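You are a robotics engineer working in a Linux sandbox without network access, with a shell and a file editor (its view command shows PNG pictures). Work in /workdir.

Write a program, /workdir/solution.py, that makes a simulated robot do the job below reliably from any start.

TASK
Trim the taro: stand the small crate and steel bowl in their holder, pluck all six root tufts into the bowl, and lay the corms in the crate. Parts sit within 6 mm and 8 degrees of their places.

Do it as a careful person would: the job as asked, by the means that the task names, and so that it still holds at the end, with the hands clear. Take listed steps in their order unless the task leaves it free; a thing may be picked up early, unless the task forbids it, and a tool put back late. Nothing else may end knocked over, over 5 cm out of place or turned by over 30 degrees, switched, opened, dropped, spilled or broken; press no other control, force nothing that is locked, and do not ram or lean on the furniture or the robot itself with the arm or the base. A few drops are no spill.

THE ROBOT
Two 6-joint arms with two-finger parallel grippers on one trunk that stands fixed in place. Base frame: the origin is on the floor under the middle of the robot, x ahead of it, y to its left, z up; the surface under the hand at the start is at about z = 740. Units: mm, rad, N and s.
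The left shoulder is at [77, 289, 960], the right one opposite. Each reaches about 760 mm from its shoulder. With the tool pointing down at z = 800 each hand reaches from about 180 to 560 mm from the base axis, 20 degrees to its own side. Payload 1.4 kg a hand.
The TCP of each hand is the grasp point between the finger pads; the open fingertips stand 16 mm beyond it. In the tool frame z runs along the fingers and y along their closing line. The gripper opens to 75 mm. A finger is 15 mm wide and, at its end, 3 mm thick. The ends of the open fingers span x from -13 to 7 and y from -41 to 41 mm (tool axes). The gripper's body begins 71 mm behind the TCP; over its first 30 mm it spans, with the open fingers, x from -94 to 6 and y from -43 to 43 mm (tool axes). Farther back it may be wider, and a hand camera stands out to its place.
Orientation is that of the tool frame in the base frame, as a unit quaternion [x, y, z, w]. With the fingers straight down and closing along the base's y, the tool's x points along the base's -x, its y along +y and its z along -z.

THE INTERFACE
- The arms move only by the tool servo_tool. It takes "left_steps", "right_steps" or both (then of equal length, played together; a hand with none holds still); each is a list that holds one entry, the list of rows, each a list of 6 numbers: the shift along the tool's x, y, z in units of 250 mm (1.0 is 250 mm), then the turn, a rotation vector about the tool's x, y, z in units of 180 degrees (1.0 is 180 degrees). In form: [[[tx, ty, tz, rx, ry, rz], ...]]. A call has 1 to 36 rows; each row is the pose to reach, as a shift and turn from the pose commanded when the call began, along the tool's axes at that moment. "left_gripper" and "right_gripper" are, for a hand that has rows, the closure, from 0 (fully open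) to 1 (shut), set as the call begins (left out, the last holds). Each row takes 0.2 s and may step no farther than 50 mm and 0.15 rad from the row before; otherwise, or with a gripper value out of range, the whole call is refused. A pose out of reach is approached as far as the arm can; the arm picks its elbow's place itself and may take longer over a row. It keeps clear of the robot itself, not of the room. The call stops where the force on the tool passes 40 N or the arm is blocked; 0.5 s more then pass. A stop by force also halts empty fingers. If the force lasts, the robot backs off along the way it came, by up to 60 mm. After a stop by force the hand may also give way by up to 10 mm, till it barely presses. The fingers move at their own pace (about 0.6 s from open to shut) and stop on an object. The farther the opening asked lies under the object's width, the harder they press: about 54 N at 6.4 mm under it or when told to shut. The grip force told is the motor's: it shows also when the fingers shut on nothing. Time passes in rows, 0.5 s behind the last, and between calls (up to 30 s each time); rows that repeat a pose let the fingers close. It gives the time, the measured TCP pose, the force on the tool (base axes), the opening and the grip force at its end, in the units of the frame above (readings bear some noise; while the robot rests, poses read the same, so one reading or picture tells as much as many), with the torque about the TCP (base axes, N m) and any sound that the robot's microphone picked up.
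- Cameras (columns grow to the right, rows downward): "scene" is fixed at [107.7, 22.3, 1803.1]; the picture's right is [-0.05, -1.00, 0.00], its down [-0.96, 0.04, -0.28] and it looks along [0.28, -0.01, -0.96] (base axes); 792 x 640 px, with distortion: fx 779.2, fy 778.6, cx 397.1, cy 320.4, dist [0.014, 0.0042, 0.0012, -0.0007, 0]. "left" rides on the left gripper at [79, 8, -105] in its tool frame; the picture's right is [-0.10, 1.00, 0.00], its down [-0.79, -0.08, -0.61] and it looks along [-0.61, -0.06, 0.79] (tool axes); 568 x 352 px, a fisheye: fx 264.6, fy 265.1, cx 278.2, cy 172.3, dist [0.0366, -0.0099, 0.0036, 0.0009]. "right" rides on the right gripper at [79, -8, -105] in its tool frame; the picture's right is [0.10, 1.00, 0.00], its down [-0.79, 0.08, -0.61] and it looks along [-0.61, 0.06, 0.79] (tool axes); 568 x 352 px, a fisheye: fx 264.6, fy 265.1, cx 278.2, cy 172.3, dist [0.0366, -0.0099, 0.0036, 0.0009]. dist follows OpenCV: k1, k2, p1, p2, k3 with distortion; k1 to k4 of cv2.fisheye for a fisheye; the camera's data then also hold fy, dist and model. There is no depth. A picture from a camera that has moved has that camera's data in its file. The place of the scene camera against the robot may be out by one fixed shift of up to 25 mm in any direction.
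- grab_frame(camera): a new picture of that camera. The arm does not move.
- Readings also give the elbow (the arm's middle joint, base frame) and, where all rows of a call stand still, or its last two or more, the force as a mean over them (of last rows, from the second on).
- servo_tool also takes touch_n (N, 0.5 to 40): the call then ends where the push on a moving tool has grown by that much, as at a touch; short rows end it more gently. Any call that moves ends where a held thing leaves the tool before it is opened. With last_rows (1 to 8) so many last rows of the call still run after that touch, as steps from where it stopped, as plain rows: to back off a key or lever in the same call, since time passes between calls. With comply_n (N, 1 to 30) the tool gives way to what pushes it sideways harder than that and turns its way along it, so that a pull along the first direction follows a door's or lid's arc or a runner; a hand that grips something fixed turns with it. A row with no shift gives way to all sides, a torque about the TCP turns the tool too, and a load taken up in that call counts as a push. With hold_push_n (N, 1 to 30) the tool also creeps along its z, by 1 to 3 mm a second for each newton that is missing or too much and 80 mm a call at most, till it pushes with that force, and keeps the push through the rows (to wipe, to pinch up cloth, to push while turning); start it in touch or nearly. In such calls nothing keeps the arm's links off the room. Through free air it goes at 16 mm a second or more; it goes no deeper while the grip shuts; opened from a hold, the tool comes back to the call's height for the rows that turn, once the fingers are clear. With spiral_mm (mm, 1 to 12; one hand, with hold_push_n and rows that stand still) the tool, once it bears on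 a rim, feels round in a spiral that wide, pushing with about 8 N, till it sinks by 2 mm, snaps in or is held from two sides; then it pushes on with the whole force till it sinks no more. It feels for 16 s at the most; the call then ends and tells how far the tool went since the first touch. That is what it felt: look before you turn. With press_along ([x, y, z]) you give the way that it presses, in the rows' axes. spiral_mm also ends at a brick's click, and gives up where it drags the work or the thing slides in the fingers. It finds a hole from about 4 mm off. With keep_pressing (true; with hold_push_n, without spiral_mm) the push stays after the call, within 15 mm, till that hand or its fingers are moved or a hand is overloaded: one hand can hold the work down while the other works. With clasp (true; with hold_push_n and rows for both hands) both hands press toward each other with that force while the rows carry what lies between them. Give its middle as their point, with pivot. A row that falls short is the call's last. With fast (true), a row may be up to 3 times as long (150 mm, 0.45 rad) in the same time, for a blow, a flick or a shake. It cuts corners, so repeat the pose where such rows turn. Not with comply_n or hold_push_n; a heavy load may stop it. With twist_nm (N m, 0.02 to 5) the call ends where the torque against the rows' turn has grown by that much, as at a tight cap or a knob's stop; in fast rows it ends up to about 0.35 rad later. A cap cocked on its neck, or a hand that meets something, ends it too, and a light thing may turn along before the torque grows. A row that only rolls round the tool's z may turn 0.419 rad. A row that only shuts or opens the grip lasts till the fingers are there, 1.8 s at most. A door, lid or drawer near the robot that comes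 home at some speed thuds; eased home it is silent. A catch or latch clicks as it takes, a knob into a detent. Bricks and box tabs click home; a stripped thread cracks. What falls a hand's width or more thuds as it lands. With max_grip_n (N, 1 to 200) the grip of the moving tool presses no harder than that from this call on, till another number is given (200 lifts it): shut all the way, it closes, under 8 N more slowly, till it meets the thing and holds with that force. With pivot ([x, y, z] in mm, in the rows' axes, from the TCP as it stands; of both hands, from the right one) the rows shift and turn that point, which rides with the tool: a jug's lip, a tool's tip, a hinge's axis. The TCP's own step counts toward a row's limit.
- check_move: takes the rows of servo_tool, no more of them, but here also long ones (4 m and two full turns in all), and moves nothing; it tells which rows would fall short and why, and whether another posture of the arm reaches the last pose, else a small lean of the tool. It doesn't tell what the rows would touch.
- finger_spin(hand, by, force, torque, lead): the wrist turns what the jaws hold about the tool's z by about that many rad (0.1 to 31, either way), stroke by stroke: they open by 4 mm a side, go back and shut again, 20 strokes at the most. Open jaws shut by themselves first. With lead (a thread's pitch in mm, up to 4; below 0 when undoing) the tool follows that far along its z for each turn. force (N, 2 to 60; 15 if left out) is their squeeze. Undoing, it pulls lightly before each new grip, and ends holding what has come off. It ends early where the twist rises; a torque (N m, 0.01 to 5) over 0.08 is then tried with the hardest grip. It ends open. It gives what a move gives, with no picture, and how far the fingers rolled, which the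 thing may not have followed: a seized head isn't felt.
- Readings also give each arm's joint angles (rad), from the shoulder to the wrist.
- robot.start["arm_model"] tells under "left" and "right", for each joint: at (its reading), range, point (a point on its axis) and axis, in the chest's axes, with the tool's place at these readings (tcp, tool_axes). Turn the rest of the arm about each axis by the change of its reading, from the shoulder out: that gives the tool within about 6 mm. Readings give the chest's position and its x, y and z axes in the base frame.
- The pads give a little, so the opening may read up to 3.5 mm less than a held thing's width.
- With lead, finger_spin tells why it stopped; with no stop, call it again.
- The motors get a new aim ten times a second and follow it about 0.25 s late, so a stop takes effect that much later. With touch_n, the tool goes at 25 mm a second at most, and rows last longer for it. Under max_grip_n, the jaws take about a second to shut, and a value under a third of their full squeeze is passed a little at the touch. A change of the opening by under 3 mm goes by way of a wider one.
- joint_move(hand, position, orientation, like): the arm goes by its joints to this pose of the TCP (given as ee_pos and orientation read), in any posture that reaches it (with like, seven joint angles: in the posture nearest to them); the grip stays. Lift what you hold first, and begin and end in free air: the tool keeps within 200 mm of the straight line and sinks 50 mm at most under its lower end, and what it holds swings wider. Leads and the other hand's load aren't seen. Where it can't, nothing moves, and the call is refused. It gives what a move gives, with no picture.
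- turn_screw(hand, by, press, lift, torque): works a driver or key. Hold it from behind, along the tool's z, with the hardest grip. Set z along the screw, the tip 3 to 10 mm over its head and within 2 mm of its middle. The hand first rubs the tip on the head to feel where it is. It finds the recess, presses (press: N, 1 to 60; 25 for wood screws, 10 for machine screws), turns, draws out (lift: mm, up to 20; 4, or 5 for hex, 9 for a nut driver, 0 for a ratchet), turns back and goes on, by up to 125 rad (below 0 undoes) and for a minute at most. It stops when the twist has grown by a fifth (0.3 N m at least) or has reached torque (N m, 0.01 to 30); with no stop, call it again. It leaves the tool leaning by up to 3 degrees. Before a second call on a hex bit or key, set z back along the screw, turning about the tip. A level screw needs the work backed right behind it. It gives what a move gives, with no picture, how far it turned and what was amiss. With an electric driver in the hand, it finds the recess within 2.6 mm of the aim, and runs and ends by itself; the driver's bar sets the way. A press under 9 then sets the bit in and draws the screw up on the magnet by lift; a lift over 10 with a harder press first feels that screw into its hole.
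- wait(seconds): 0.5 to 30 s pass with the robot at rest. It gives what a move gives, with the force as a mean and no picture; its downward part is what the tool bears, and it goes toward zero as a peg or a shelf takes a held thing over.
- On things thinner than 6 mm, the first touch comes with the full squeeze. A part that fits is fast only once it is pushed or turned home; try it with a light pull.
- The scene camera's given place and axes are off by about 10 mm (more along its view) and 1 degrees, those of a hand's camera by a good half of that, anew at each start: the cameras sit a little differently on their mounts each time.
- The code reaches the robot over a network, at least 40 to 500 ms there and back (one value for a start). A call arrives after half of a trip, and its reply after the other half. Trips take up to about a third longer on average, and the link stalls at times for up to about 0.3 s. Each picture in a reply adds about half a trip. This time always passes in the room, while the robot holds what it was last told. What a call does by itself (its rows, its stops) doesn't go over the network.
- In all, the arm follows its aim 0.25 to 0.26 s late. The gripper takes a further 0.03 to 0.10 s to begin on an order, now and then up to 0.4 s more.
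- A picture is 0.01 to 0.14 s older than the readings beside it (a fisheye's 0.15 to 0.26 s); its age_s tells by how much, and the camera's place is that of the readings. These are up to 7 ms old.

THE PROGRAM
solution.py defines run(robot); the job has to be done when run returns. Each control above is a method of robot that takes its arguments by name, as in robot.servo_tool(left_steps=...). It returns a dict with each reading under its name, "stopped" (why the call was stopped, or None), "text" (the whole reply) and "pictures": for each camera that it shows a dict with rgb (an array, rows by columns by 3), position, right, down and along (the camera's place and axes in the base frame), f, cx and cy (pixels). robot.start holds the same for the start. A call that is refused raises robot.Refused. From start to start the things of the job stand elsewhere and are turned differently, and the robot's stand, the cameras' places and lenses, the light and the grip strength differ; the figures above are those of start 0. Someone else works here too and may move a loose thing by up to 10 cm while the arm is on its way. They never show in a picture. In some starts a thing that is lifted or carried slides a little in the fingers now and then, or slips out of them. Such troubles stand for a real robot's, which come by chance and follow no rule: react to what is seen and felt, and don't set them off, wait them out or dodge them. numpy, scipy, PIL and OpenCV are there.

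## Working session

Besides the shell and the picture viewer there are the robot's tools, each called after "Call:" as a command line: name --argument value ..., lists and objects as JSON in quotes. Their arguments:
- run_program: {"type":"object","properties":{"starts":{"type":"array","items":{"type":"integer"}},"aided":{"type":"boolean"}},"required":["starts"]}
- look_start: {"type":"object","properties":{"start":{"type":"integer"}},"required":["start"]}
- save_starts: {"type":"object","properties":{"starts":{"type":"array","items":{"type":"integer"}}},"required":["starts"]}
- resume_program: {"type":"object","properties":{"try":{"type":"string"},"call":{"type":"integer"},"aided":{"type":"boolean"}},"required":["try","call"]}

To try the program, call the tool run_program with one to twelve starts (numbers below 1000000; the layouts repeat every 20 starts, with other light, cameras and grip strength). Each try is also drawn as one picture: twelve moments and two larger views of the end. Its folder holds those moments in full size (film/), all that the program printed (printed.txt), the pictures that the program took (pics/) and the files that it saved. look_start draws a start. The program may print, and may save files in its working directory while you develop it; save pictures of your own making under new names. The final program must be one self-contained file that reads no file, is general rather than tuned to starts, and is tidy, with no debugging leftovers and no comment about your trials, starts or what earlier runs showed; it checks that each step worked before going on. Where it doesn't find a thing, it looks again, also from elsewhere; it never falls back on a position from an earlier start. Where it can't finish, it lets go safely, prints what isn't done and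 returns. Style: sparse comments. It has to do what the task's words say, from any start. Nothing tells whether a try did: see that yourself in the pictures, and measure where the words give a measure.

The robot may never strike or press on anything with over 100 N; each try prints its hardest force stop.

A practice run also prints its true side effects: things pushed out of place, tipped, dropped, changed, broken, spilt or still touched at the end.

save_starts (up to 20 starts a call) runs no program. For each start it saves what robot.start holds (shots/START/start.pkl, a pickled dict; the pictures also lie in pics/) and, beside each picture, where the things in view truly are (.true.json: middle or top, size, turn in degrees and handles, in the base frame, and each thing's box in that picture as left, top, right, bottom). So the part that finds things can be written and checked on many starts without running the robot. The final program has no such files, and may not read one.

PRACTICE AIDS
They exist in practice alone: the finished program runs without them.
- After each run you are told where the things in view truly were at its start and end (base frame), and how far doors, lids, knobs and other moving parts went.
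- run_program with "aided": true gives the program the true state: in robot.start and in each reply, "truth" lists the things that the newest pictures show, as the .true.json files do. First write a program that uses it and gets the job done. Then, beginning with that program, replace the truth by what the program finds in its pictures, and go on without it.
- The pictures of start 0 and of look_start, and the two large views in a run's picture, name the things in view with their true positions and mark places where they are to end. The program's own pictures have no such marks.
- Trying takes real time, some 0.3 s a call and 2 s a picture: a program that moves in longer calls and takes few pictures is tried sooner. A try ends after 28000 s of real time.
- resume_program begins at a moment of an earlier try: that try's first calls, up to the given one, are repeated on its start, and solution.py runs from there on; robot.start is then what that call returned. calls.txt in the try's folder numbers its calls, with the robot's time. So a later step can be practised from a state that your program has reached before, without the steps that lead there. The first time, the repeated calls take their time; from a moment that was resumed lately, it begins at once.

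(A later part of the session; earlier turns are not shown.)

View /workdir/tmp/a.png

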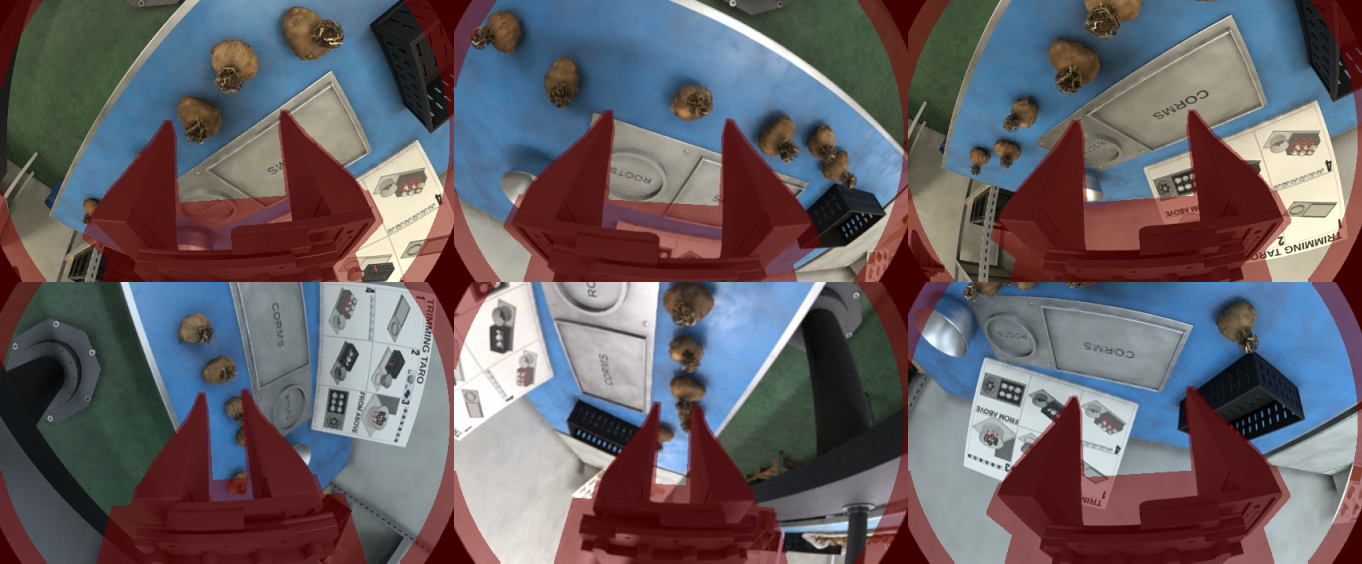

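```bash
cd /workdir; ls -la . src tmp runs
```

```text
.:
total 48
drwxr-xr-x  9 agent agent 4096 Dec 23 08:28 .
drwxr-xr-x 22 root  root  4096 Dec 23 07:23 ..
drwxr-xr-x  2 agent agent 4096 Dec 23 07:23 pics
drwxr-xr-x  7 agent agent 4096 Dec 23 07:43 runs
drwxr-xr-x 22 agent agent 4096 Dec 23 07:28 shots
-rw-r--r--  1 agent agent 6347 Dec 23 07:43 solution.py
drwxr-xr-x  2 agent agent 4096 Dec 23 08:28 src
drwxr-xr-x  2 agent agent 4096 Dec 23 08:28 src_old
drwxr-xr-x  3 agent agent 4096 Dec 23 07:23 start0
drwxr-xr-x  2 agent agent 4096 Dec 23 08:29 tmp

runs:
total 28
drwxr-xr-x 7 agent agent 4096 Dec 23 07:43 .
drwxr-xr-x 9 agent agent 4096 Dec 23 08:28 ..
drwxr-xr-x 3 agent agent 4096 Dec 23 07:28 002_start1
drwxr-xr-x 4 agent agent 4096 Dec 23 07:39 003_start1
drwxr-xr-x 4 agent agent 4096 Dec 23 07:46 004_start13
drwxr-xr-x 4 agent agent 4096 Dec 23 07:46 004_start16
drwxr-xr-x 4 agent agent 4096 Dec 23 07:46 004_start4

src:
total 36
drwxr-xr-x 2 agent agent  4096 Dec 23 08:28 .
drwxr-xr-x 9 agent agent  4096 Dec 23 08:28 ..
-rw-r--r-- 1 agent agent  7958 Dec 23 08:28 1_kin.py
-rw-r--r-- 1 agent agent 17666 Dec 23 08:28 2_view.py

tmp:
total 169448
drwxr-xr-x 2 agent agent      4096 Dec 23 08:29 .
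drwxr-xr-x 9 agent agent      4096 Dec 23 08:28 ..
-rw-r--r-- 1 agent agent   1240602 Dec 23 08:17 DATA.pkl
-rw-r--r-- 1 agent agent   1135949 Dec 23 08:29 a.png
-rw-r--r-- 1 agent agent   1161957 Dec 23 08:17 al.pkl
-rw-r--r-- 1 agent agent      2693 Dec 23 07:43 ba0.py
-rw-r--r-- 1 agent agent       957 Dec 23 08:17 ba1.py
-rw-r--r-- 1 agent agent      1475 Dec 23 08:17 ba2.py
-rw-r--r-- 1 agent agent      2355 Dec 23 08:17 ba3.py
-rw-r--r-- 1 agent agent      1785 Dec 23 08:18 ba4.py
-rw-r--r-- 1 agent agent       231 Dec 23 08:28 base.py
-rw-r--r-- 1 agent agent       897 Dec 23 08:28 dev.py
-rw-r--r-- 1 agent agent      2238 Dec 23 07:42 edge0.py
-rw-r--r-- 1 agent agent      3564 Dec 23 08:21 fing.py
-rw-r--r-- 1 agent agent      4065 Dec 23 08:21 fing2.py
-rw-r--r-- 1 agent agent      2024 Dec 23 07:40 fitcam.py
-rw-r--r-- 1 agent agent       887 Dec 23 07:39 grid.py
-rw-r--r-- 1 agent agent      1143 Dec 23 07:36 kin0.py
-rw-r--r-- 1 agent agent   2926999 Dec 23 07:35 m0.png
-rw-r--r-- 1 agent agent   2927975 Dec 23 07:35 m12.png
-rw-r--r-- 1 agent agent    973104 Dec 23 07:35 m18.png
-rw-r--r-- 1 agent agent   2873778 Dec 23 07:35 m6.png
-rw-r--r-- 1 agent agent      1238 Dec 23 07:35 mont.py
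-rw-r--r-- 1 agent agent    236838 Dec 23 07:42 obs.pkl
-rw-r--r-- 1 agent agent     18143 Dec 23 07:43 obs_003_start1.pkl
-rw-r--r-- 1 agent agent     32143 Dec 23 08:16 obs_004_start13.pkl
-rw-r--r-- 1 agent agent     30145 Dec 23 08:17 obs_004_start16.pkl
-rw-r--r-- 1 agent agent     32143 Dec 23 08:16 obs_004_start4.pkl
-rw-r--r-- 1 agent agent      1639 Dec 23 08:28 t.py
-rw-r--r-- 1 agent agent 159835420 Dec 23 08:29 views.pkl
```

```bash
cd /workdir; cat src/1_kin.py
```

```text
"""Trim the taro.

The arms calibrate themselves on the holder, seat the crate and the bowl in it,
pluck each tuft hand against hand, and then lay the corms in the crate.
Units are mm, rad and N; poses are 4x4 matrices.
"""
import itertools
from functools import cached_property

import cv2
import numpy as np
from scipy.optimize import least_squares
from scipy.spatial.distance import cdist
from scipy.spatial.transform import Rotation

# Sizes of the things of the job; places on the holder count from its middle.
TABLE_Z = 740.0
PLATE = np.array([196.0, 410.0, 3.0])
RIM_HEIGHT = 13.0
FRAME_AT, RING_AT = np.array([0.0, 80.0, 3.0]), np.array([0.0, -125.0, 3.0])
CRATE, CRATE_WALL = np.array([160.0, 220.0, 75.0]), 7.0
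BOWL_FOOT, BOWL_RIM, BOWL_HEIGHT = 50.0, 70.0, 63.0
CARD_WIDTH, CARD_SLANT, CARD_LEAN = 420.0, 305.0, 0.515
CORM_LONG, CORM_SHORT, TUFT_RADIUS, TUFT_OUT = 29.0, 22.0, 12.5, 33.0
CORM_COUNT = 6

SIDE = {"left": 1.0, "right": -1.0}
OTHER = {"left": "right", "right": "left"}
OPEN = 75.0
Q_LOW = np.array([-2.583, -1.536, 0.31, -1.536, 0.035, -2.059])
Q_HIGH = np.array([3.019, 2.059, 3.054, 1.536, 3.107, 2.059])
UPPER_ARM, FOREARM, FOREARM_BEND = 264.0, np.hypot(245.0, 60.0), np.arctan2(60.0, 245.0)
UP = np.array([0.0, 0.0, 1.0])
DOWN = np.diag([-1.0, 1.0, -1.0])


class Setback(Exception):
    """A step did not work out; the job looks again and goes on from what it sees."""


# ---------------------------------------------------------------- geometry

def norm(v):
    return np.linalg.norm(v, axis=-1)


def unit(v):
    v = np.asarray(v, float)
    return v / np.maximum(norm(v), 1e-12)[..., None]


def turn(axis, angle):
    angle = np.asarray(angle, float)
    i, j = (axis + 1) % 3, (axis + 2) % 3
    T = np.zeros(angle.shape + (4, 4))
    T[..., axis, axis] = T[..., 3, 3] = 1
    T[..., i, i] = T[..., j, j] = np.cos(angle)
    T[..., j, i], T[..., i, j] = np.sin(angle), -np.sin(angle)
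    return T


def rx(angle):
    return turn(0, angle)


def ry(angle):
    return turn(1, angle)


def rz(angle):
    return turn(2, angle)


def shift(x, y=None, z=None):
    p = np.asarray(x, float) if y is None else np.stack(np.broadcast_arrays(x, y, z), -1)
    T = np.tile(np.eye(4), p.shape[:-1] + (1, 1))
    T[..., :3, 3] = p
    return T


def pose(p, R):
    T = shift(p)
    T[..., :3, :3] = R
    return T


def inv(T):
    R = np.swapaxes(T[..., :3, :3], -1, -2)
    return pose(-(R @ T[..., :3, 3:])[..., 0], R)


def apply(T, P):
    P = np.asarray(P, float)
    moved = P @ np.swapaxes(T[..., :3, :3], -1, -2)
    return moved + (T[..., :3, 3] if P.ndim == 1 else T[..., None, :3, 3])


def twist(x):
    return pose(x[:3], cv2.Rodrigues(np.asarray(x[3:6], float))[0])


def untwist(T):
    return np.concatenate([T[..., :3, 3], Rotation.from_matrix(T[..., :3, :3]).as_rotvec()], -1)


def heading(T):
    return np.arctan2(T[..., 1, 0], T[..., 0, 0])


def lean(T):
    return np.arccos(np.minimum(np.abs(T[..., 2, 2]), 1))


def wrap(angle, period=2 * np.pi):
    return (angle + period / 2) % period - period / 2


def combos(*axes):
    return [a.ravel() for a in np.meshgrid(*axes, indexing="ij")]


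def line(A, B, count=12):
    d = untwist(inv(A) @ B)
    return np.array([A @ twist(d * s) for s in np.linspace(0, 1, count)])


def pointing(p, azimuth, tilt=0.0, roll=0.0):
    """Tool pose at p, the fingers tilted from straight down toward an azimuth."""
    return shift(p) @ rz(azimuth) @ ry(-np.asarray(tilt)) @ pose(np.zeros(3), DOWN) @ rz(roll)


# ---------------------------------------------------------------- arms

def shoulder(hand):
    return np.array([60.0, 300.0 * SIDE[hand], 960.0])


def bearing(hand, p):
    d = np.asarray(p, float) - shoulder(hand)
    return np.arctan2(d[..., 1], d[..., 0])


def chain(hand, q):
    """Frames of the six links and of the tool."""
    s = SIDE[hand]
    q = np.moveaxis(np.asarray(q, float), -1, 0)
    steps = [shift(shoulder(hand)) @ rz(-s * q[0]), shift(20, 0, 0) @ ry(q[1]),
             shift(0, 0, UPPER_ARM) @ ry(q[2] - np.pi / 2), shift(245, 0, 60) @ ry(q[3]),
             shift(74, 0, 0) @ rz(s * (q[4] - np.pi / 2)), rx(-s * q[5]),
             shift(166.3, 0, -44) @ ry(np.pi / 2)]
    return list(itertools.accumulate(steps, np.matmul))


def fk(hand, q):
    return chain(hand, q)[-1]


def ik(hand, T):
    """Joint angles and the room left to the nearest limit, which is negative out of reach."""
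    s = SIDE[hand]
    W = apply(T, [-44, 0, -166.3]) - shoulder(hand)
    azimuth = np.arctan2(W[..., 1], W[..., 0])
    A = rz(-azimuth) @ T
    pitch = np.arctan2(-A[..., 2, 2], A[..., 0, 2])
    swing = np.arcsin(np.clip(A[..., 1, 2], -1, 1))
    sin, cos = np.sin(pitch), np.cos(pitch)
    roll = np.arctan2(sin * A[..., 0, 1] + cos * A[..., 2, 1], -sin * A[..., 0, 0] - cos * A[..., 2, 0])
    r, h = np.hypot(W[..., 0], W[..., 1]) - 20 - 74 * cos, W[..., 2] + 74 * sin
    k = (r * r + h * h - UPPER_ARM ** 2 - FOREARM ** 2) / (2 * UPPER_ARM * FOREARM)
    bend = np.arccos(np.clip(k, -1, 1))
    q1 = np.arctan2(r, h) - np.arctan2(FOREARM * np.sin(bend), UPPER_ARM + FOREARM * np.cos(bend))
    q2 = bend + FOREARM_BEND
    q = np.stack([-s * azimuth, q1, q2, pitch - q1 - q2 + np.pi / 2, np.pi / 2 + s * swing, -s * roll], -1)
    room = np.minimum(q - Q_LOW, Q_HIGH - q) * [1, 1, 0.35, 1, 0.5, 1]
    return q, np.minimum(room.min(-1), (r - 60) / 300)


def gravity_torque(hand, q):
    s, F = SIDE[hand], chain(hand, q)
    masses = [(1, [0, 0, 130], 1.2), (2, [130, 0, 50], 1.0), (3, [60, 0, 20], 0.45),
              (4, [30, 0, 0], 0.4), (5, [80, 0, 0], 0.6)]
    axes = [[0, 0, -s], [0, 1, 0], [0, 1, 0], [0, 1, 0], [0, 0, s], [-s, 0, 0]]
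    torque = np.zeros(6)
    for j, axis in enumerate(axes):
        ax, ay, _ = F[j][:3, :3] @ axis
        for link, at, mass in masses[max(j - 1, 0):]:
            dx, dy, _ = apply(F[link], at) - F[j][:3, 3]
            torque[j] += 9.81e-3 * mass * (dx * ay - dy * ax)
    return torque


def finger_edges(z):
    """At depths z along a finger: its front x, its back x and its thickness."""
    z = -np.asarray(z, float)
    return (np.interp(z, [-8, 0, 20], [7.4, 8.2, 8.9]),
            np.interp(z, [-14, -5, 10, 25, 45, 56], [-7.5, -15.3, -28.7, -42.2, -57.8, -90]),
            np.interp(z, [-15, -8, 0, 10, 20, 32, 44, 56], [2.7, 3.7, 4.6, 6.5, 9.4, 14.3, 19.3, 22]))


def finger_points(gap, depths=(16, 10, 3, -5, -13, -22, -32, -43, -51, -58, -68)):
    points = []
    for z, front, back, thick in zip(depths, *finger_edges(depths)):
        for u in np.linspace(0, 1, 2 + int((front - back) / 16)):
            for y in (gap / 2, gap / 2 + thick * (1 - 0.4 * u * (z > -50))):
                points.append([front + u * (back - front), y, z])
    points = np.array(points)
    return np.array([points, points * [1, -1, 1]])


def gripper_spheres(hand, gap):
    """The gripper with its camera as rows of x, y, z and radius, in the tool frame."""
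    fingers = finger_points(gap).reshape(-1, 3)
    y = 8 * SIDE[hand]
    body = [[a, b, -82, 12] for a in np.linspace(-83, -5, 5) for b in np.linspace(-32, 32, 4)]
    motor = [[-44, 0, z, 32] for z in (-105, -135, -165)]
    camera = [[x, y, -123, 7] for x in range(-8, 80, 12)] + [[92, y, -122, 20]]
    return np.vstack([np.c_[fingers, np.zeros(len(fingers))], body, motor, camera])


LINKS = [(1, [0, 0, 0, 52]), (1, [0, 0, 70, 42]), (1, [0, 0, 135, 42]), (1, [0, 0, 200, 42]),
         (2, [0, 0, 0, 55]), (2, [35, 0, 60, 48]), (2, [90, 0, 60, 38]), (2, [140, 0, 60, 38]),
         (2, [190, 0, 60, 38]), (3, [0, 0, 0, 44]), (3, [35, 0, 45, 42]), (3, [74, 0, 55, 42]),
         (4, [0, 0, 0, 40])]


def arm_spheres(hand, q, tool):
    """Centres and radii of the spheres of an arm that carries the spheres `tool`."""
    F = chain(hand, q)
    links = np.stack([apply(F[i], s[:3]) for i, s in LINKS], -2)
    return np.concatenate([links, apply(F[-1], tool[:, :3])], -2), np.r_[[s[3] for _, s in LINKS], tool[:, 3]]
```

```bash
cd /workdir; cat src/2_view.py; cat tmp/dev.py tmp/grid.py
```

```text
# ---------------------------------------------------------------- pictures

def nominal_mount(hand):
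    s = SIDE[hand]
    right, along = unit([-0.098 * s, 0.995, 0.0]), unit([-0.608, -0.06 * s, 0.7915])
    down = unit(np.cross(along, right))
    return pose([79, 8 * s, -105], np.column_stack([np.cross(down, along), down, along]))


def sample(image, uv):
    flat = np.asarray(uv, np.float32).reshape(-1, 2)
    padded = np.pad(flat, ((0, -len(flat) % 512 + 512), (0, 0))).reshape(-1, 512, 2)
    return cv2.remap(image, padded, None, cv2.INTER_LINEAR).ravel()[:len(flat)].reshape(uv.shape[:-1])


def blur(image, sigma):
    return cv2.GaussianBlur(np.asarray(image, np.float32), (0, 0), sigma)


class View:
    """A picture of a hand's fisheye camera; T is the camera's pose."""

    def __init__(self, picture, hand, posture, gap):
        self.hand, self.posture, self.gap = hand, posture, gap
        self.rgb = np.ascontiguousarray(picture["rgb"])
        self.f = np.array([picture["f"], picture.get("fy", picture["f"])], float)
        self.c = np.array([picture["cx"], picture["cy"]], float)
        self.k = np.asarray(picture["dist"], float)
        self.T = np.eye(4)
        red, green, blue = cv2.split(blur(self.rgb, 0.7))
        self.blue, self.grey, self.chroma = blue, (red + green + blue) / 3, blue - red
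        self.blueness = self.chroma / (blue + red + 20)
        self.brown = ((self.blueness < -0.17) & (red > 1.12 * green)).astype(np.float32)
        self.clear = np.ones_like(self.grey)

    def pixels(self, P):
        r = np.hypot(P[..., 0], P[..., 1]) + 1e-9
        t = np.arctan2(r, P[..., 2])
        s, k = np.minimum(t * t, 2.0), self.k
        t = t * (1 + s * (k[0] + s * (k[1] + s * (k[2] + s * k[3]))))
        return P[..., :2] * (t / r)[..., None] * self.f + self.c

    def project(self, P):
        return self.pixels((np.asarray(P, float) - self.eye) @ self.T[:3, :3])

    def rays(self, uv):
        want = (np.asarray(uv, float) - self.c) / self.f
        m = want
        for _ in range(5):
            t = norm(m)[..., None] + 1e-9
            d = np.concatenate([m * np.sin(t) / t, np.cos(t)], -1)
            m = m + want - (self.pixels(d) - self.c) / self.f
        return d @ self.T[:3, :3].T

    def on_plane(self, uv, z):
        d = self.rays(uv)
        return self.eye + d * ((z - self.eye[2]) / np.minimum(d[..., 2], -1e-3))[..., None]

    @property
    def eye(self):
        return self.T[:3, 3]

    def scale(self, p):
        """Pixels per millimetre at a point."""
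        return self.f[0] / norm(np.asarray(p) - self.eye)

    def shows(self, p, radius):
        """Share of a ball that the picture shows."""
        a = np.linspace(0, 2 * np.pi, 12, endpoint=False)
        ring = np.c_[np.cos(a), np.sin(a)] * radius * self.scale(p)
        return sample(self.clear, self.project(p) + np.vstack([ring, ring / 2])).mean()

    def mask_robot(self, mount, centres, radii):
        """Marks the lens's rim, the own gripper and the given spheres as hidden."""
        rows, columns = np.indices(self.grey.shape)
        clear = (np.hypot(columns - self.c[0], rows - self.c[1]) < 1.08 * self.f[0]).astype(np.uint8)
        body = np.column_stack(combos([-94, 8], np.linspace(-45, 45, 7), [-66, -110]))
        carriage = np.column_stack(combos([-60, 8], np.linspace(-1, 1, 7) * (self.gap / 2 + 24), [-55, -70]))
        slices = [f for z in ((16, 3), (3, -13), (-13, -32), (-32, -45, -58)) for f in finger_points(self.gap, z)]
        for part in slices + [body, carriage]:
            uv = self.pixels(apply(inv(mount), part)).round().astype(np.int32)
            cv2.fillConvexPoly(clear, cv2.convexHull(uv), 0)
        for uv, r, d in zip(self.project(centres), radii + 5, norm(centres - self.eye)):
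            if d > r and np.abs(uv).max() < 900:
                cv2.circle(clear, (int(uv[0]), int(uv[1])), int(1.1 * self.f[0] * np.arcsin(r / d)), 0, -1)
        self.clear = cv2.erode(clear, np.ones((5, 5), np.uint8)).astype(np.float32)


def steel_on_table(view, side):
    inner = (side(view.blueness, -2) + side(view.blueness, -3)) / 2
    outer = (side(view.blueness, 2) + side(view.blueness, 3)) / 2
    fits = (np.abs(inner + 0.025) < 0.145) & (outer - inner > 0.15) & (outer > 0.12) & (side(view.grey, -3) > 70)
    return view.chroma, 8, fits & (side(view.clear, -3) * side(view.clear, 3) > 0.99)


def finger_on_light(view, side):
    inner, outer = side(view.blue, -2), side(view.blue, 3)
    return view.blue, 15, (inner < 115) & (outer > 115) & (outer - inner > 50)


def find_edges(view, uv, normals, reach, kind):
    """Searches along normals for edges of a kind; gives their offsets in pixels and where it found one."""
    steps = np.arange(-reach - 4, reach + 5)
    at = uv[:, None] + steps[None, :, None] * normals[:, None]
    profiles = {}

    def side(image, offset):
        if id(image) not in profiles:
            profiles[id(image)] = sample(image, at)
        return profiles[id(image)][:, 4 + offset:len(steps) - 4 + offset]

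    signal, least, fits = kind(view, side)
    slope = {o: side(signal, o + 1) - side(signal, o - 1) for o in range(-2, 3)}
    peak = fits & (slope[0] >= slope[-1]) & (slope[0] >= slope[1])
    score = np.where(peak, slope[0] * (1 - 0.3 * np.abs(steps[4:-4]) / reach), 0)
    rows, best = np.arange(len(uv)), score.argmax(1)
    weights = np.maximum([slope[o][rows, best] for o in slope], 0) + 1e-6
    return steps[best + 4] + np.arange(-2, 3) @ weights / weights.sum(0), score[rows, best] > least


def match_outline(view, T, outline, reach, kind):
    """Model points (placed by T in the camera's frame) that have an edge near, with those edges."""
    P, along, outward = outline
    uv = view.pixels(apply(T, P))
    normals = unit(view.pixels(apply(T, P + along)) - uv)[:, ::-1] * [-1, 1]
    normals *= np.sign(((view.pixels(apply(T, P + outward)) - uv) * normals).sum(1))[:, None]
    offsets, found = find_edges(view, uv, normals, reach, kind)
    return P[found], (uv + offsets[:, None] * normals)[found], normals[found], (sample(view.clear, uv) > 0.5).sum()


def fit_outline(views, place, outline, kind, cov, reaches):
    """Fits x (a small shift and turn, and the edges' bias in pixels) to the edges in some views.

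    place(view, x) is the model's pose in the camera's frame, outline(view, T) its edge points.
    Gives x, the share of the outline that lies on edges, and the weighted equations [J | r].
    """
    x, prior = np.zeros(7), np.linalg.inv(cov)
    nudges = np.diag([0.1, 0.1, 0.1, 1e-3, 1e-3, 1e-3, 0.1])
    for reach in reaches:
        matches = [match_outline(v, place(v, x), outline(v, place(v, x)), reach, kind) for v in views]

        def misfit(x):
            return np.concatenate([((v.pixels(apply(place(v, x), P)) - edges) * normals).sum(1) + x[6]
                                   for v, (P, edges, normals, _) in zip(views, matches)])

        for tolerance in np.array([1.0, 0.7, 0.5, 0.5]) * max(reach / 3, 0.8):
            r = misfit(x)
            J = np.column_stack([(misfit(x + d) - r) / d.max() for d in nudges])
            w = 1 / (1 + (r / tolerance) ** 2) / (2.5 * tolerance)
            A = J * w[:, None]
            x = x - np.linalg.solve(A.T @ A + prior, A.T @ (r * w) + prior @ x)
    r = misfit(x)
    return x, (np.abs(r) < 1.5).sum() / max(sum(m[3] for m in matches), 30), np.c_[A, r * w]


def spread(shift_mm, turn_rad, bias=0.4):
    return np.diag(np.r_[np.broadcast_to(shift_mm, 3), np.broadcast_to(turn_rad, 3), bias] ** 2)


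def segment(a, b, outward, spacing=5.0):
    a, b = np.asarray(a, float), np.asarray(b, float)
    P = np.linspace(a, b, int(norm(b - a) / spacing) + 2)[1:-1]
    return np.array([P, np.tile(unit(b - a), (len(P), 1)), np.tile(outward, (len(P), 1))])


def box_outline(size, eye):
    """Silhouette of a box that stands on its origin."""
    middle, parts = UP * size[2] / 2, [np.zeros((3, 0, 3))]
    for i, j, k in ((0, 1, 2), (1, 2, 0), (2, 0, 1)):
        for a, b in itertools.product(np.outer([-1, 1], np.eye(3)[i]), np.outer([-1, 1], np.eye(3)[j])):
            edge, half = middle + (a + b) * size / 2, np.eye(3)[k] * size / 2
            if ((eye - edge) @ a) * ((eye - edge) @ b) < 0:
                parts.append(segment(edge - half, edge + half, unit(a + b)))
    return np.concatenate(parts, 1)


def finger_outline(view, _):
    parts = []
    for s in (-1, 1):
        z = np.arange(13, -43, -3.0)
        front, back, thick = finger_edges(z)
        draft = np.interp(-z, [-5, 10, 25, 45], [0, 0.7, 1.65, 2.25])
        for P, outward in ((np.c_[front, s * (view.gap / 2 + thick), z], s), (np.c_[back, s * (view.gap / 2 + draft), z], -s)):
            if outward == s or view.gap > 20:
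                parts.append([P, unit(np.gradient(P, axis=0)), np.tile([0, outward, 0], (len(P), 1))])
        parts.append(np.tile(np.array([[7.5, s * (view.gap / 2 + 0.8), 16], [0, 1, 0], [1, 0, 0]])[:, None], (1, 3, 1)))
    return np.concatenate(parts, 1)


class Plan:
    """Maps of the table, seen from above and merged over several views."""
    CELL = 5.0

    def __init__(self, views):
        self.views = views
        self.x, self.y = np.meshgrid(np.arange(130, 1000, self.CELL), np.arange(-850, 850, self.CELL), indexing="ij")

    def layer(self, z, feature):
        """Mean of a feature on the plane at height z; zero where no view shows it."""
        P = np.dstack([self.x, self.y, np.full_like(self.x, z)])
        total, weight = 0.0, 0.05
        for view in self.views:
            uv = view.project(P)
            w = sample(view.clear, uv) * ((view.eye[2] - z) / norm(P - view.eye)).clip(0, 1)
            total, weight = total + w * sample(np.asarray(feature(view), np.float32), uv), weight + w
        return (total / weight).astype(np.float32)

    def score(self, layer, points, yaw):
        """Mean of a layer over a pattern of points, for each place of the pattern."""
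        cells = (apply(rz(yaw), points)[:, :2] / self.CELL).round().astype(int)
        r = np.abs(cells).max()
        kernel = np.zeros((2 * r + 1, 2 * r + 1), np.float32)
        np.add.at(kernel, tuple((cells + r).T), 1 / len(cells))
        return cv2.filter2D(layer, -1, kernel, borderType=cv2.BORDER_CONSTANT)

    def best(self, terms, yaws, allowed=True):
        """Pose on the table with the highest mean score over terms of (layer, points)."""
        found = []
        for yaw in yaws:
            score = np.where(allowed, sum(self.score(*term, yaw) for term in terms) / len(terms), -1)
            cell = np.unravel_index(score.argmax(), score.shape)
            found.append((score[cell], shift(self.x[cell], self.y[cell], TABLE_Z) @ rz(yaw)))
        return max(found, key=lambda f: f[0])


def rectangle(size, grow=0.0, z=0.0):
    a, b = size[0] / 2 + grow, size[1] / 2 + grow
    corners = [[a, b, z], [-a, b, z], [-a, -b, z], [a, -b, z]]
    return np.vstack([np.linspace(p, q, int(norm(np.subtract(q, p)) / 7), endpoint=False)
                      for p, q in zip(corners, corners[1:] + corners[:1])])


def circle(radius, z=0.0, count=48):
    a = np.linspace(0, 2 * np.pi, count, endpoint=False)
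    return np.c_[radius * np.cos(a), radius * np.sin(a), np.full(count, z)]


def is_table(view):
    return (view.blueness > 0.13) & (view.blue > 60)


def is_steel(view):
    return (np.abs(view.blueness + 0.02) < 0.14) & (view.grey > 60)


def signed(mask):
    return 2.0 * mask - 1


# ---------------------------------------------------------------- calibration

class Calibration:
    """Learns from views of the holder where it stands and how each arm differs from its readings.

    An arm's terms: its base's pose, joint offsets, camera mount, backlash, sag and edge bias.
    """
    MEAN = np.r_[np.zeros(18), -0.0028, np.full(5, -0.0008), 0, 0.001, 0.001, 0.009, 0.012, 0, 0]
    SIGMA = np.r_[[10] * 3, [0.02] * 3, [0.05] * 6, [2.5] * 3, [0.006] * 3, [0.0007] * 6,
                  0.001, 0.001, 0.003, 0.005, 0.005, 0.005, 0.4]
    TERMS = {"left": slice(3, 34), "right": slice(34, 65)}
    NOISE = spread(0.7, 0.0018, 0.1)

    def __init__(self):
        self.mean = np.r_[np.zeros(3), self.MEAN, self.MEAN]
        self.sigma = np.r_[30, 30, 0.1, self.SIGMA, self.SIGMA]
        self.x, self.cov = self.mean.copy(), np.diag(self.sigma ** 2)
        self.mount = {hand: nominal_mount(hand) for hand in SIDE}
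        self.holder_guess, self.table_edge, self.sightings = None, None, []

    def holder(self, x=None):
        x = self.x if x is None else x
        return self.holder_guess @ shift(x[0], x[1], 0) @ rz(x[2])

    def camera(self, hand, posture, x=None):
        p = (self.x if x is None else x)[self.TERMS[hand]]
        q, push, torque = posture
        base = shift(shoulder(hand)) @ twist(p[:6]) @ shift(-shoulder(hand))
        return base @ fk(hand, q + p[6:12] + p[18:24] * push + p[24:30] * torque) @ self.mount[hand] @ twist(p[12:18])

    def tool(self, hand, posture):
        return self.camera(hand, posture) @ inv(self.mount[hand])

    def offset(self, hand, q, push=0.0):
        """What the joints must read beyond q for the tool to truly stand at fk(q)."""
        offset, torque = np.zeros(6), gravity_torque(hand, q)
        T = goal = fk(hand, q)
        for _ in range(4):
            T = T @ inv(self.tool(hand, (ik(hand, T)[0], push, torque))) @ goal
            offset = ik(hand, T)[0] - q
        return offset

    def fit_fingers(self, hand, views):
        nominal = nominal_mount(hand)
        x, share, _ = fit_outline(views, lambda v, x: inv(nominal @ twist(x)), finger_outline, finger_on_light,
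                                  spread([3, 3, 7], 0.009, 0.3), (22, 14, 8, 5, 3, 3))
        self.mount[hand] = nominal @ twist(x)
        return share

    def find_holder(self, views):
        plan = Plan(views)
        steel = plan.layer(TABLE_Z, lambda v: 1.0 * is_steel(v) - is_table(v))
        inside = np.vstack([rectangle(PLATE, -g) for g in (20, 40, 60)])
        score, T = plan.best([(steel, inside), (-steel, rectangle(PLATE, 20))], np.radians(np.arange(-30, 31, 3)))
        if score > 0.4:
            self.holder_guess = T
        return score > 0.4

    def landmarks(self, _, T):
        parts = [box_outline(PLATE, inv(T)[:3, 3])]
        if self.table_edge is not None:
            parts.append(segment(*self.table_edge, [1.0, 0, 0], 12.0))
        return np.concatenate(parts, 1)

    def find_table_edge(self, views):
        """Adds the table's near edge, where its steel trim meets the top, to the landmarks."""
        points = []
        for view in views:
            T = inv(view.T) @ self.holder()
            for x in range(-340, -170, 40):
                edges = match_outline(view, T, segment([x, -500, 0], [x, 500, 0], [1.0, 0, 0], 20), 25, steel_on_table)[1]
                points.append(apply(inv(self.holder()), view.on_plane(edges, TABLE_Z)))
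        x, y, _ = np.vstack(points).T
        near = np.abs(x - np.median(x)) < 10
        if near.sum() > 100:
            a, b = least_squares(lambda p: p[0] + p[1] * y[near] - x[near], [np.median(x), 0], loss="cauchy", f_scale=0.5).x
            self.table_edge = [a - 550 * b, -550, 0], [a + 550 * b, 550, 0]

    def deviation(self, hand, posture, seen, x):
        T = inv(seen) @ inv(self.holder(x)) @ self.camera(hand, posture, x)
        return np.r_[untwist(T), x[self.TERMS[hand]][-1]]

    def linearise(self, hand, posture, seen):
        at, J = self.deviation(hand, posture, seen, self.x), np.zeros((7, len(self.x)))
        for i in [0, 1, 2, *range(len(self.x))[self.TERMS[hand]]]:
            step = np.eye(len(self.x))[i] * 1e-4
            J[:, i] = (self.deviation(hand, posture, seen, self.x + step) - at) / 1e-4
        return J, at - J @ self.x

    def locate(self, view, learn=True):
        """Sets the view's pose from its posture and the landmarks in it."""
        hand = view.hand
        guess = inv(self.holder()) @ self.camera(hand, view.posture)
        J, _ = self.linearise(hand, view.posture, guess)
        cov = J @ self.cov @ J.T + self.NOISE * 2
        blur_px = np.sqrt(np.trace(cov[3:6, 3:6])) * view.f[0] + np.sqrt(np.trace(cov[:3, :3]))
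        reaches = [r for r in (36, 24, 14, 8) if r < 2.5 * blur_px] + [5, 3, 3]
        x, share, equations = fit_outline([view], lambda v, x: inv(guess @ twist(x)), self.landmarks,
                                          steel_on_table, cov, reaches)
        view.T = self.holder() @ guess @ twist(x)
        if learn and len(equations) > 40:
            R = np.linalg.qr(equations, mode="r")[:7]
            A, c = R[:, :7], R[:, 7] - R[:, 6] * x[6]
            white = np.linalg.inv(np.linalg.cholesky(np.eye(7) + A @ self.NOISE @ A.T))
            self.sightings.append({"at": (hand, view.posture, guess @ twist(x)), "A": white @ A, "c": white @ c})
            self.solve()
        return share

    def solve(self):
        for _ in range(3):
            H = np.diag(self.sigma ** -2.0)
            g = H @ self.mean
            for s in self.sightings:
                if "J" not in s or len(self.sightings) <= 16:
                    J, at = self.linearise(*s["at"])
                    s["J"], s["r"] = s["A"] @ J, s["A"] @ at + s["c"]
                misfit = ((s["J"] @ self.x + s["r"]) ** 2).sum()
                w = 1 / (1 + misfit / 40) if s.setdefault("rounds", 0) else 1.0
                s["rounds"] += 1
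                H, g = H + w * s["J"].T @ s["J"], g - w * s["J"].T @ s["r"]
            self.cov = np.linalg.inv(H)
            self.x = self.cov @ g

    def pin_holder(self):
        self.mean[:3], self.sigma[:3] = self.x[:3], [0.01, 0.01, 1e-4]
import pickle,sys,json,glob,time
for f in sorted(glob.glob('/workdir/src/[1-8]_*.py')): exec(compile(open(f).read(),f,'exec'))
sys.path.insert(0,'/workdir/tmp')
from grid import grid
np.set_printoptions(precision=2,suppress=True,linewidth=200)
def reading(rep,h): return pose(rep[h+'_ee_pos'],Rotation.from_quat(rep[h+'_orientation']).as_matrix())
def old_views(run):
    out=[]
    for tag,cmd,rep in pickle.load(open(run+'/log.pkl','rb')):
        if 'time' in rep: last=rep; lc=cmd
        if tag.startswith('look') and tag.split()[1] in SIDE:
            h=tag.split()[1]; q=ik(h,reading(last,h))[0]
            v=View(rep['pictures'][h],h,(q,np.tanh((ik(h,lc[h])[0]-q)/.002),gravity_torque(h,q)),last[h+'_finger_gap'])
            v.other=arm_spheres(OTHER[h],ik(OTHER[h],reading(last,OTHER[h]))[0],gripper_spheres(OTHER[h],75)); v.truth=rep['truth']
            out.append(v)
    return out
import sys,cv2,numpy as np
def grid(files,cols,scale,out='tmp/a.png'):
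    ims=[]
    for f in files:
        im=cv2.imread(f) if isinstance(f,str) else f
        if ims and im.shape[:2]!=sh:
            k=min(sh[0]/im.shape[0],sh[1]/im.shape[1]); im=cv2.resize(im,None,fx=k,fy=k,interpolation=cv2.INTER_AREA)
            z=np.zeros(sh+(3,),np.uint8); z[:im.shape[0],:im.shape[1]]=im[:sh[0],:sh[1]]; im=z
        sh=im.shape[:2]
        im=cv2.resize(im,None,fx=scale,fy=scale,interpolation=cv2.INTER_AREA if scale<1 else cv2.INTER_CUBIC)
        if isinstance(f,str): cv2.putText(im,f.split('/')[-1][:-4],(4,14),0,0.5,(0,255,255),1)
        ims.append(im)
    while len(ims)%cols: ims.append(np.zeros_like(ims[0]))
    cv2.imwrite(out,np.vstack([np.hstack(ims[i:i+cols]) for i in range(0,len(ims),cols)]))
if __name__=='__main__': grid(sys.argv[3:],int(sys.argv[1]),float(sys.argv[2]))
```

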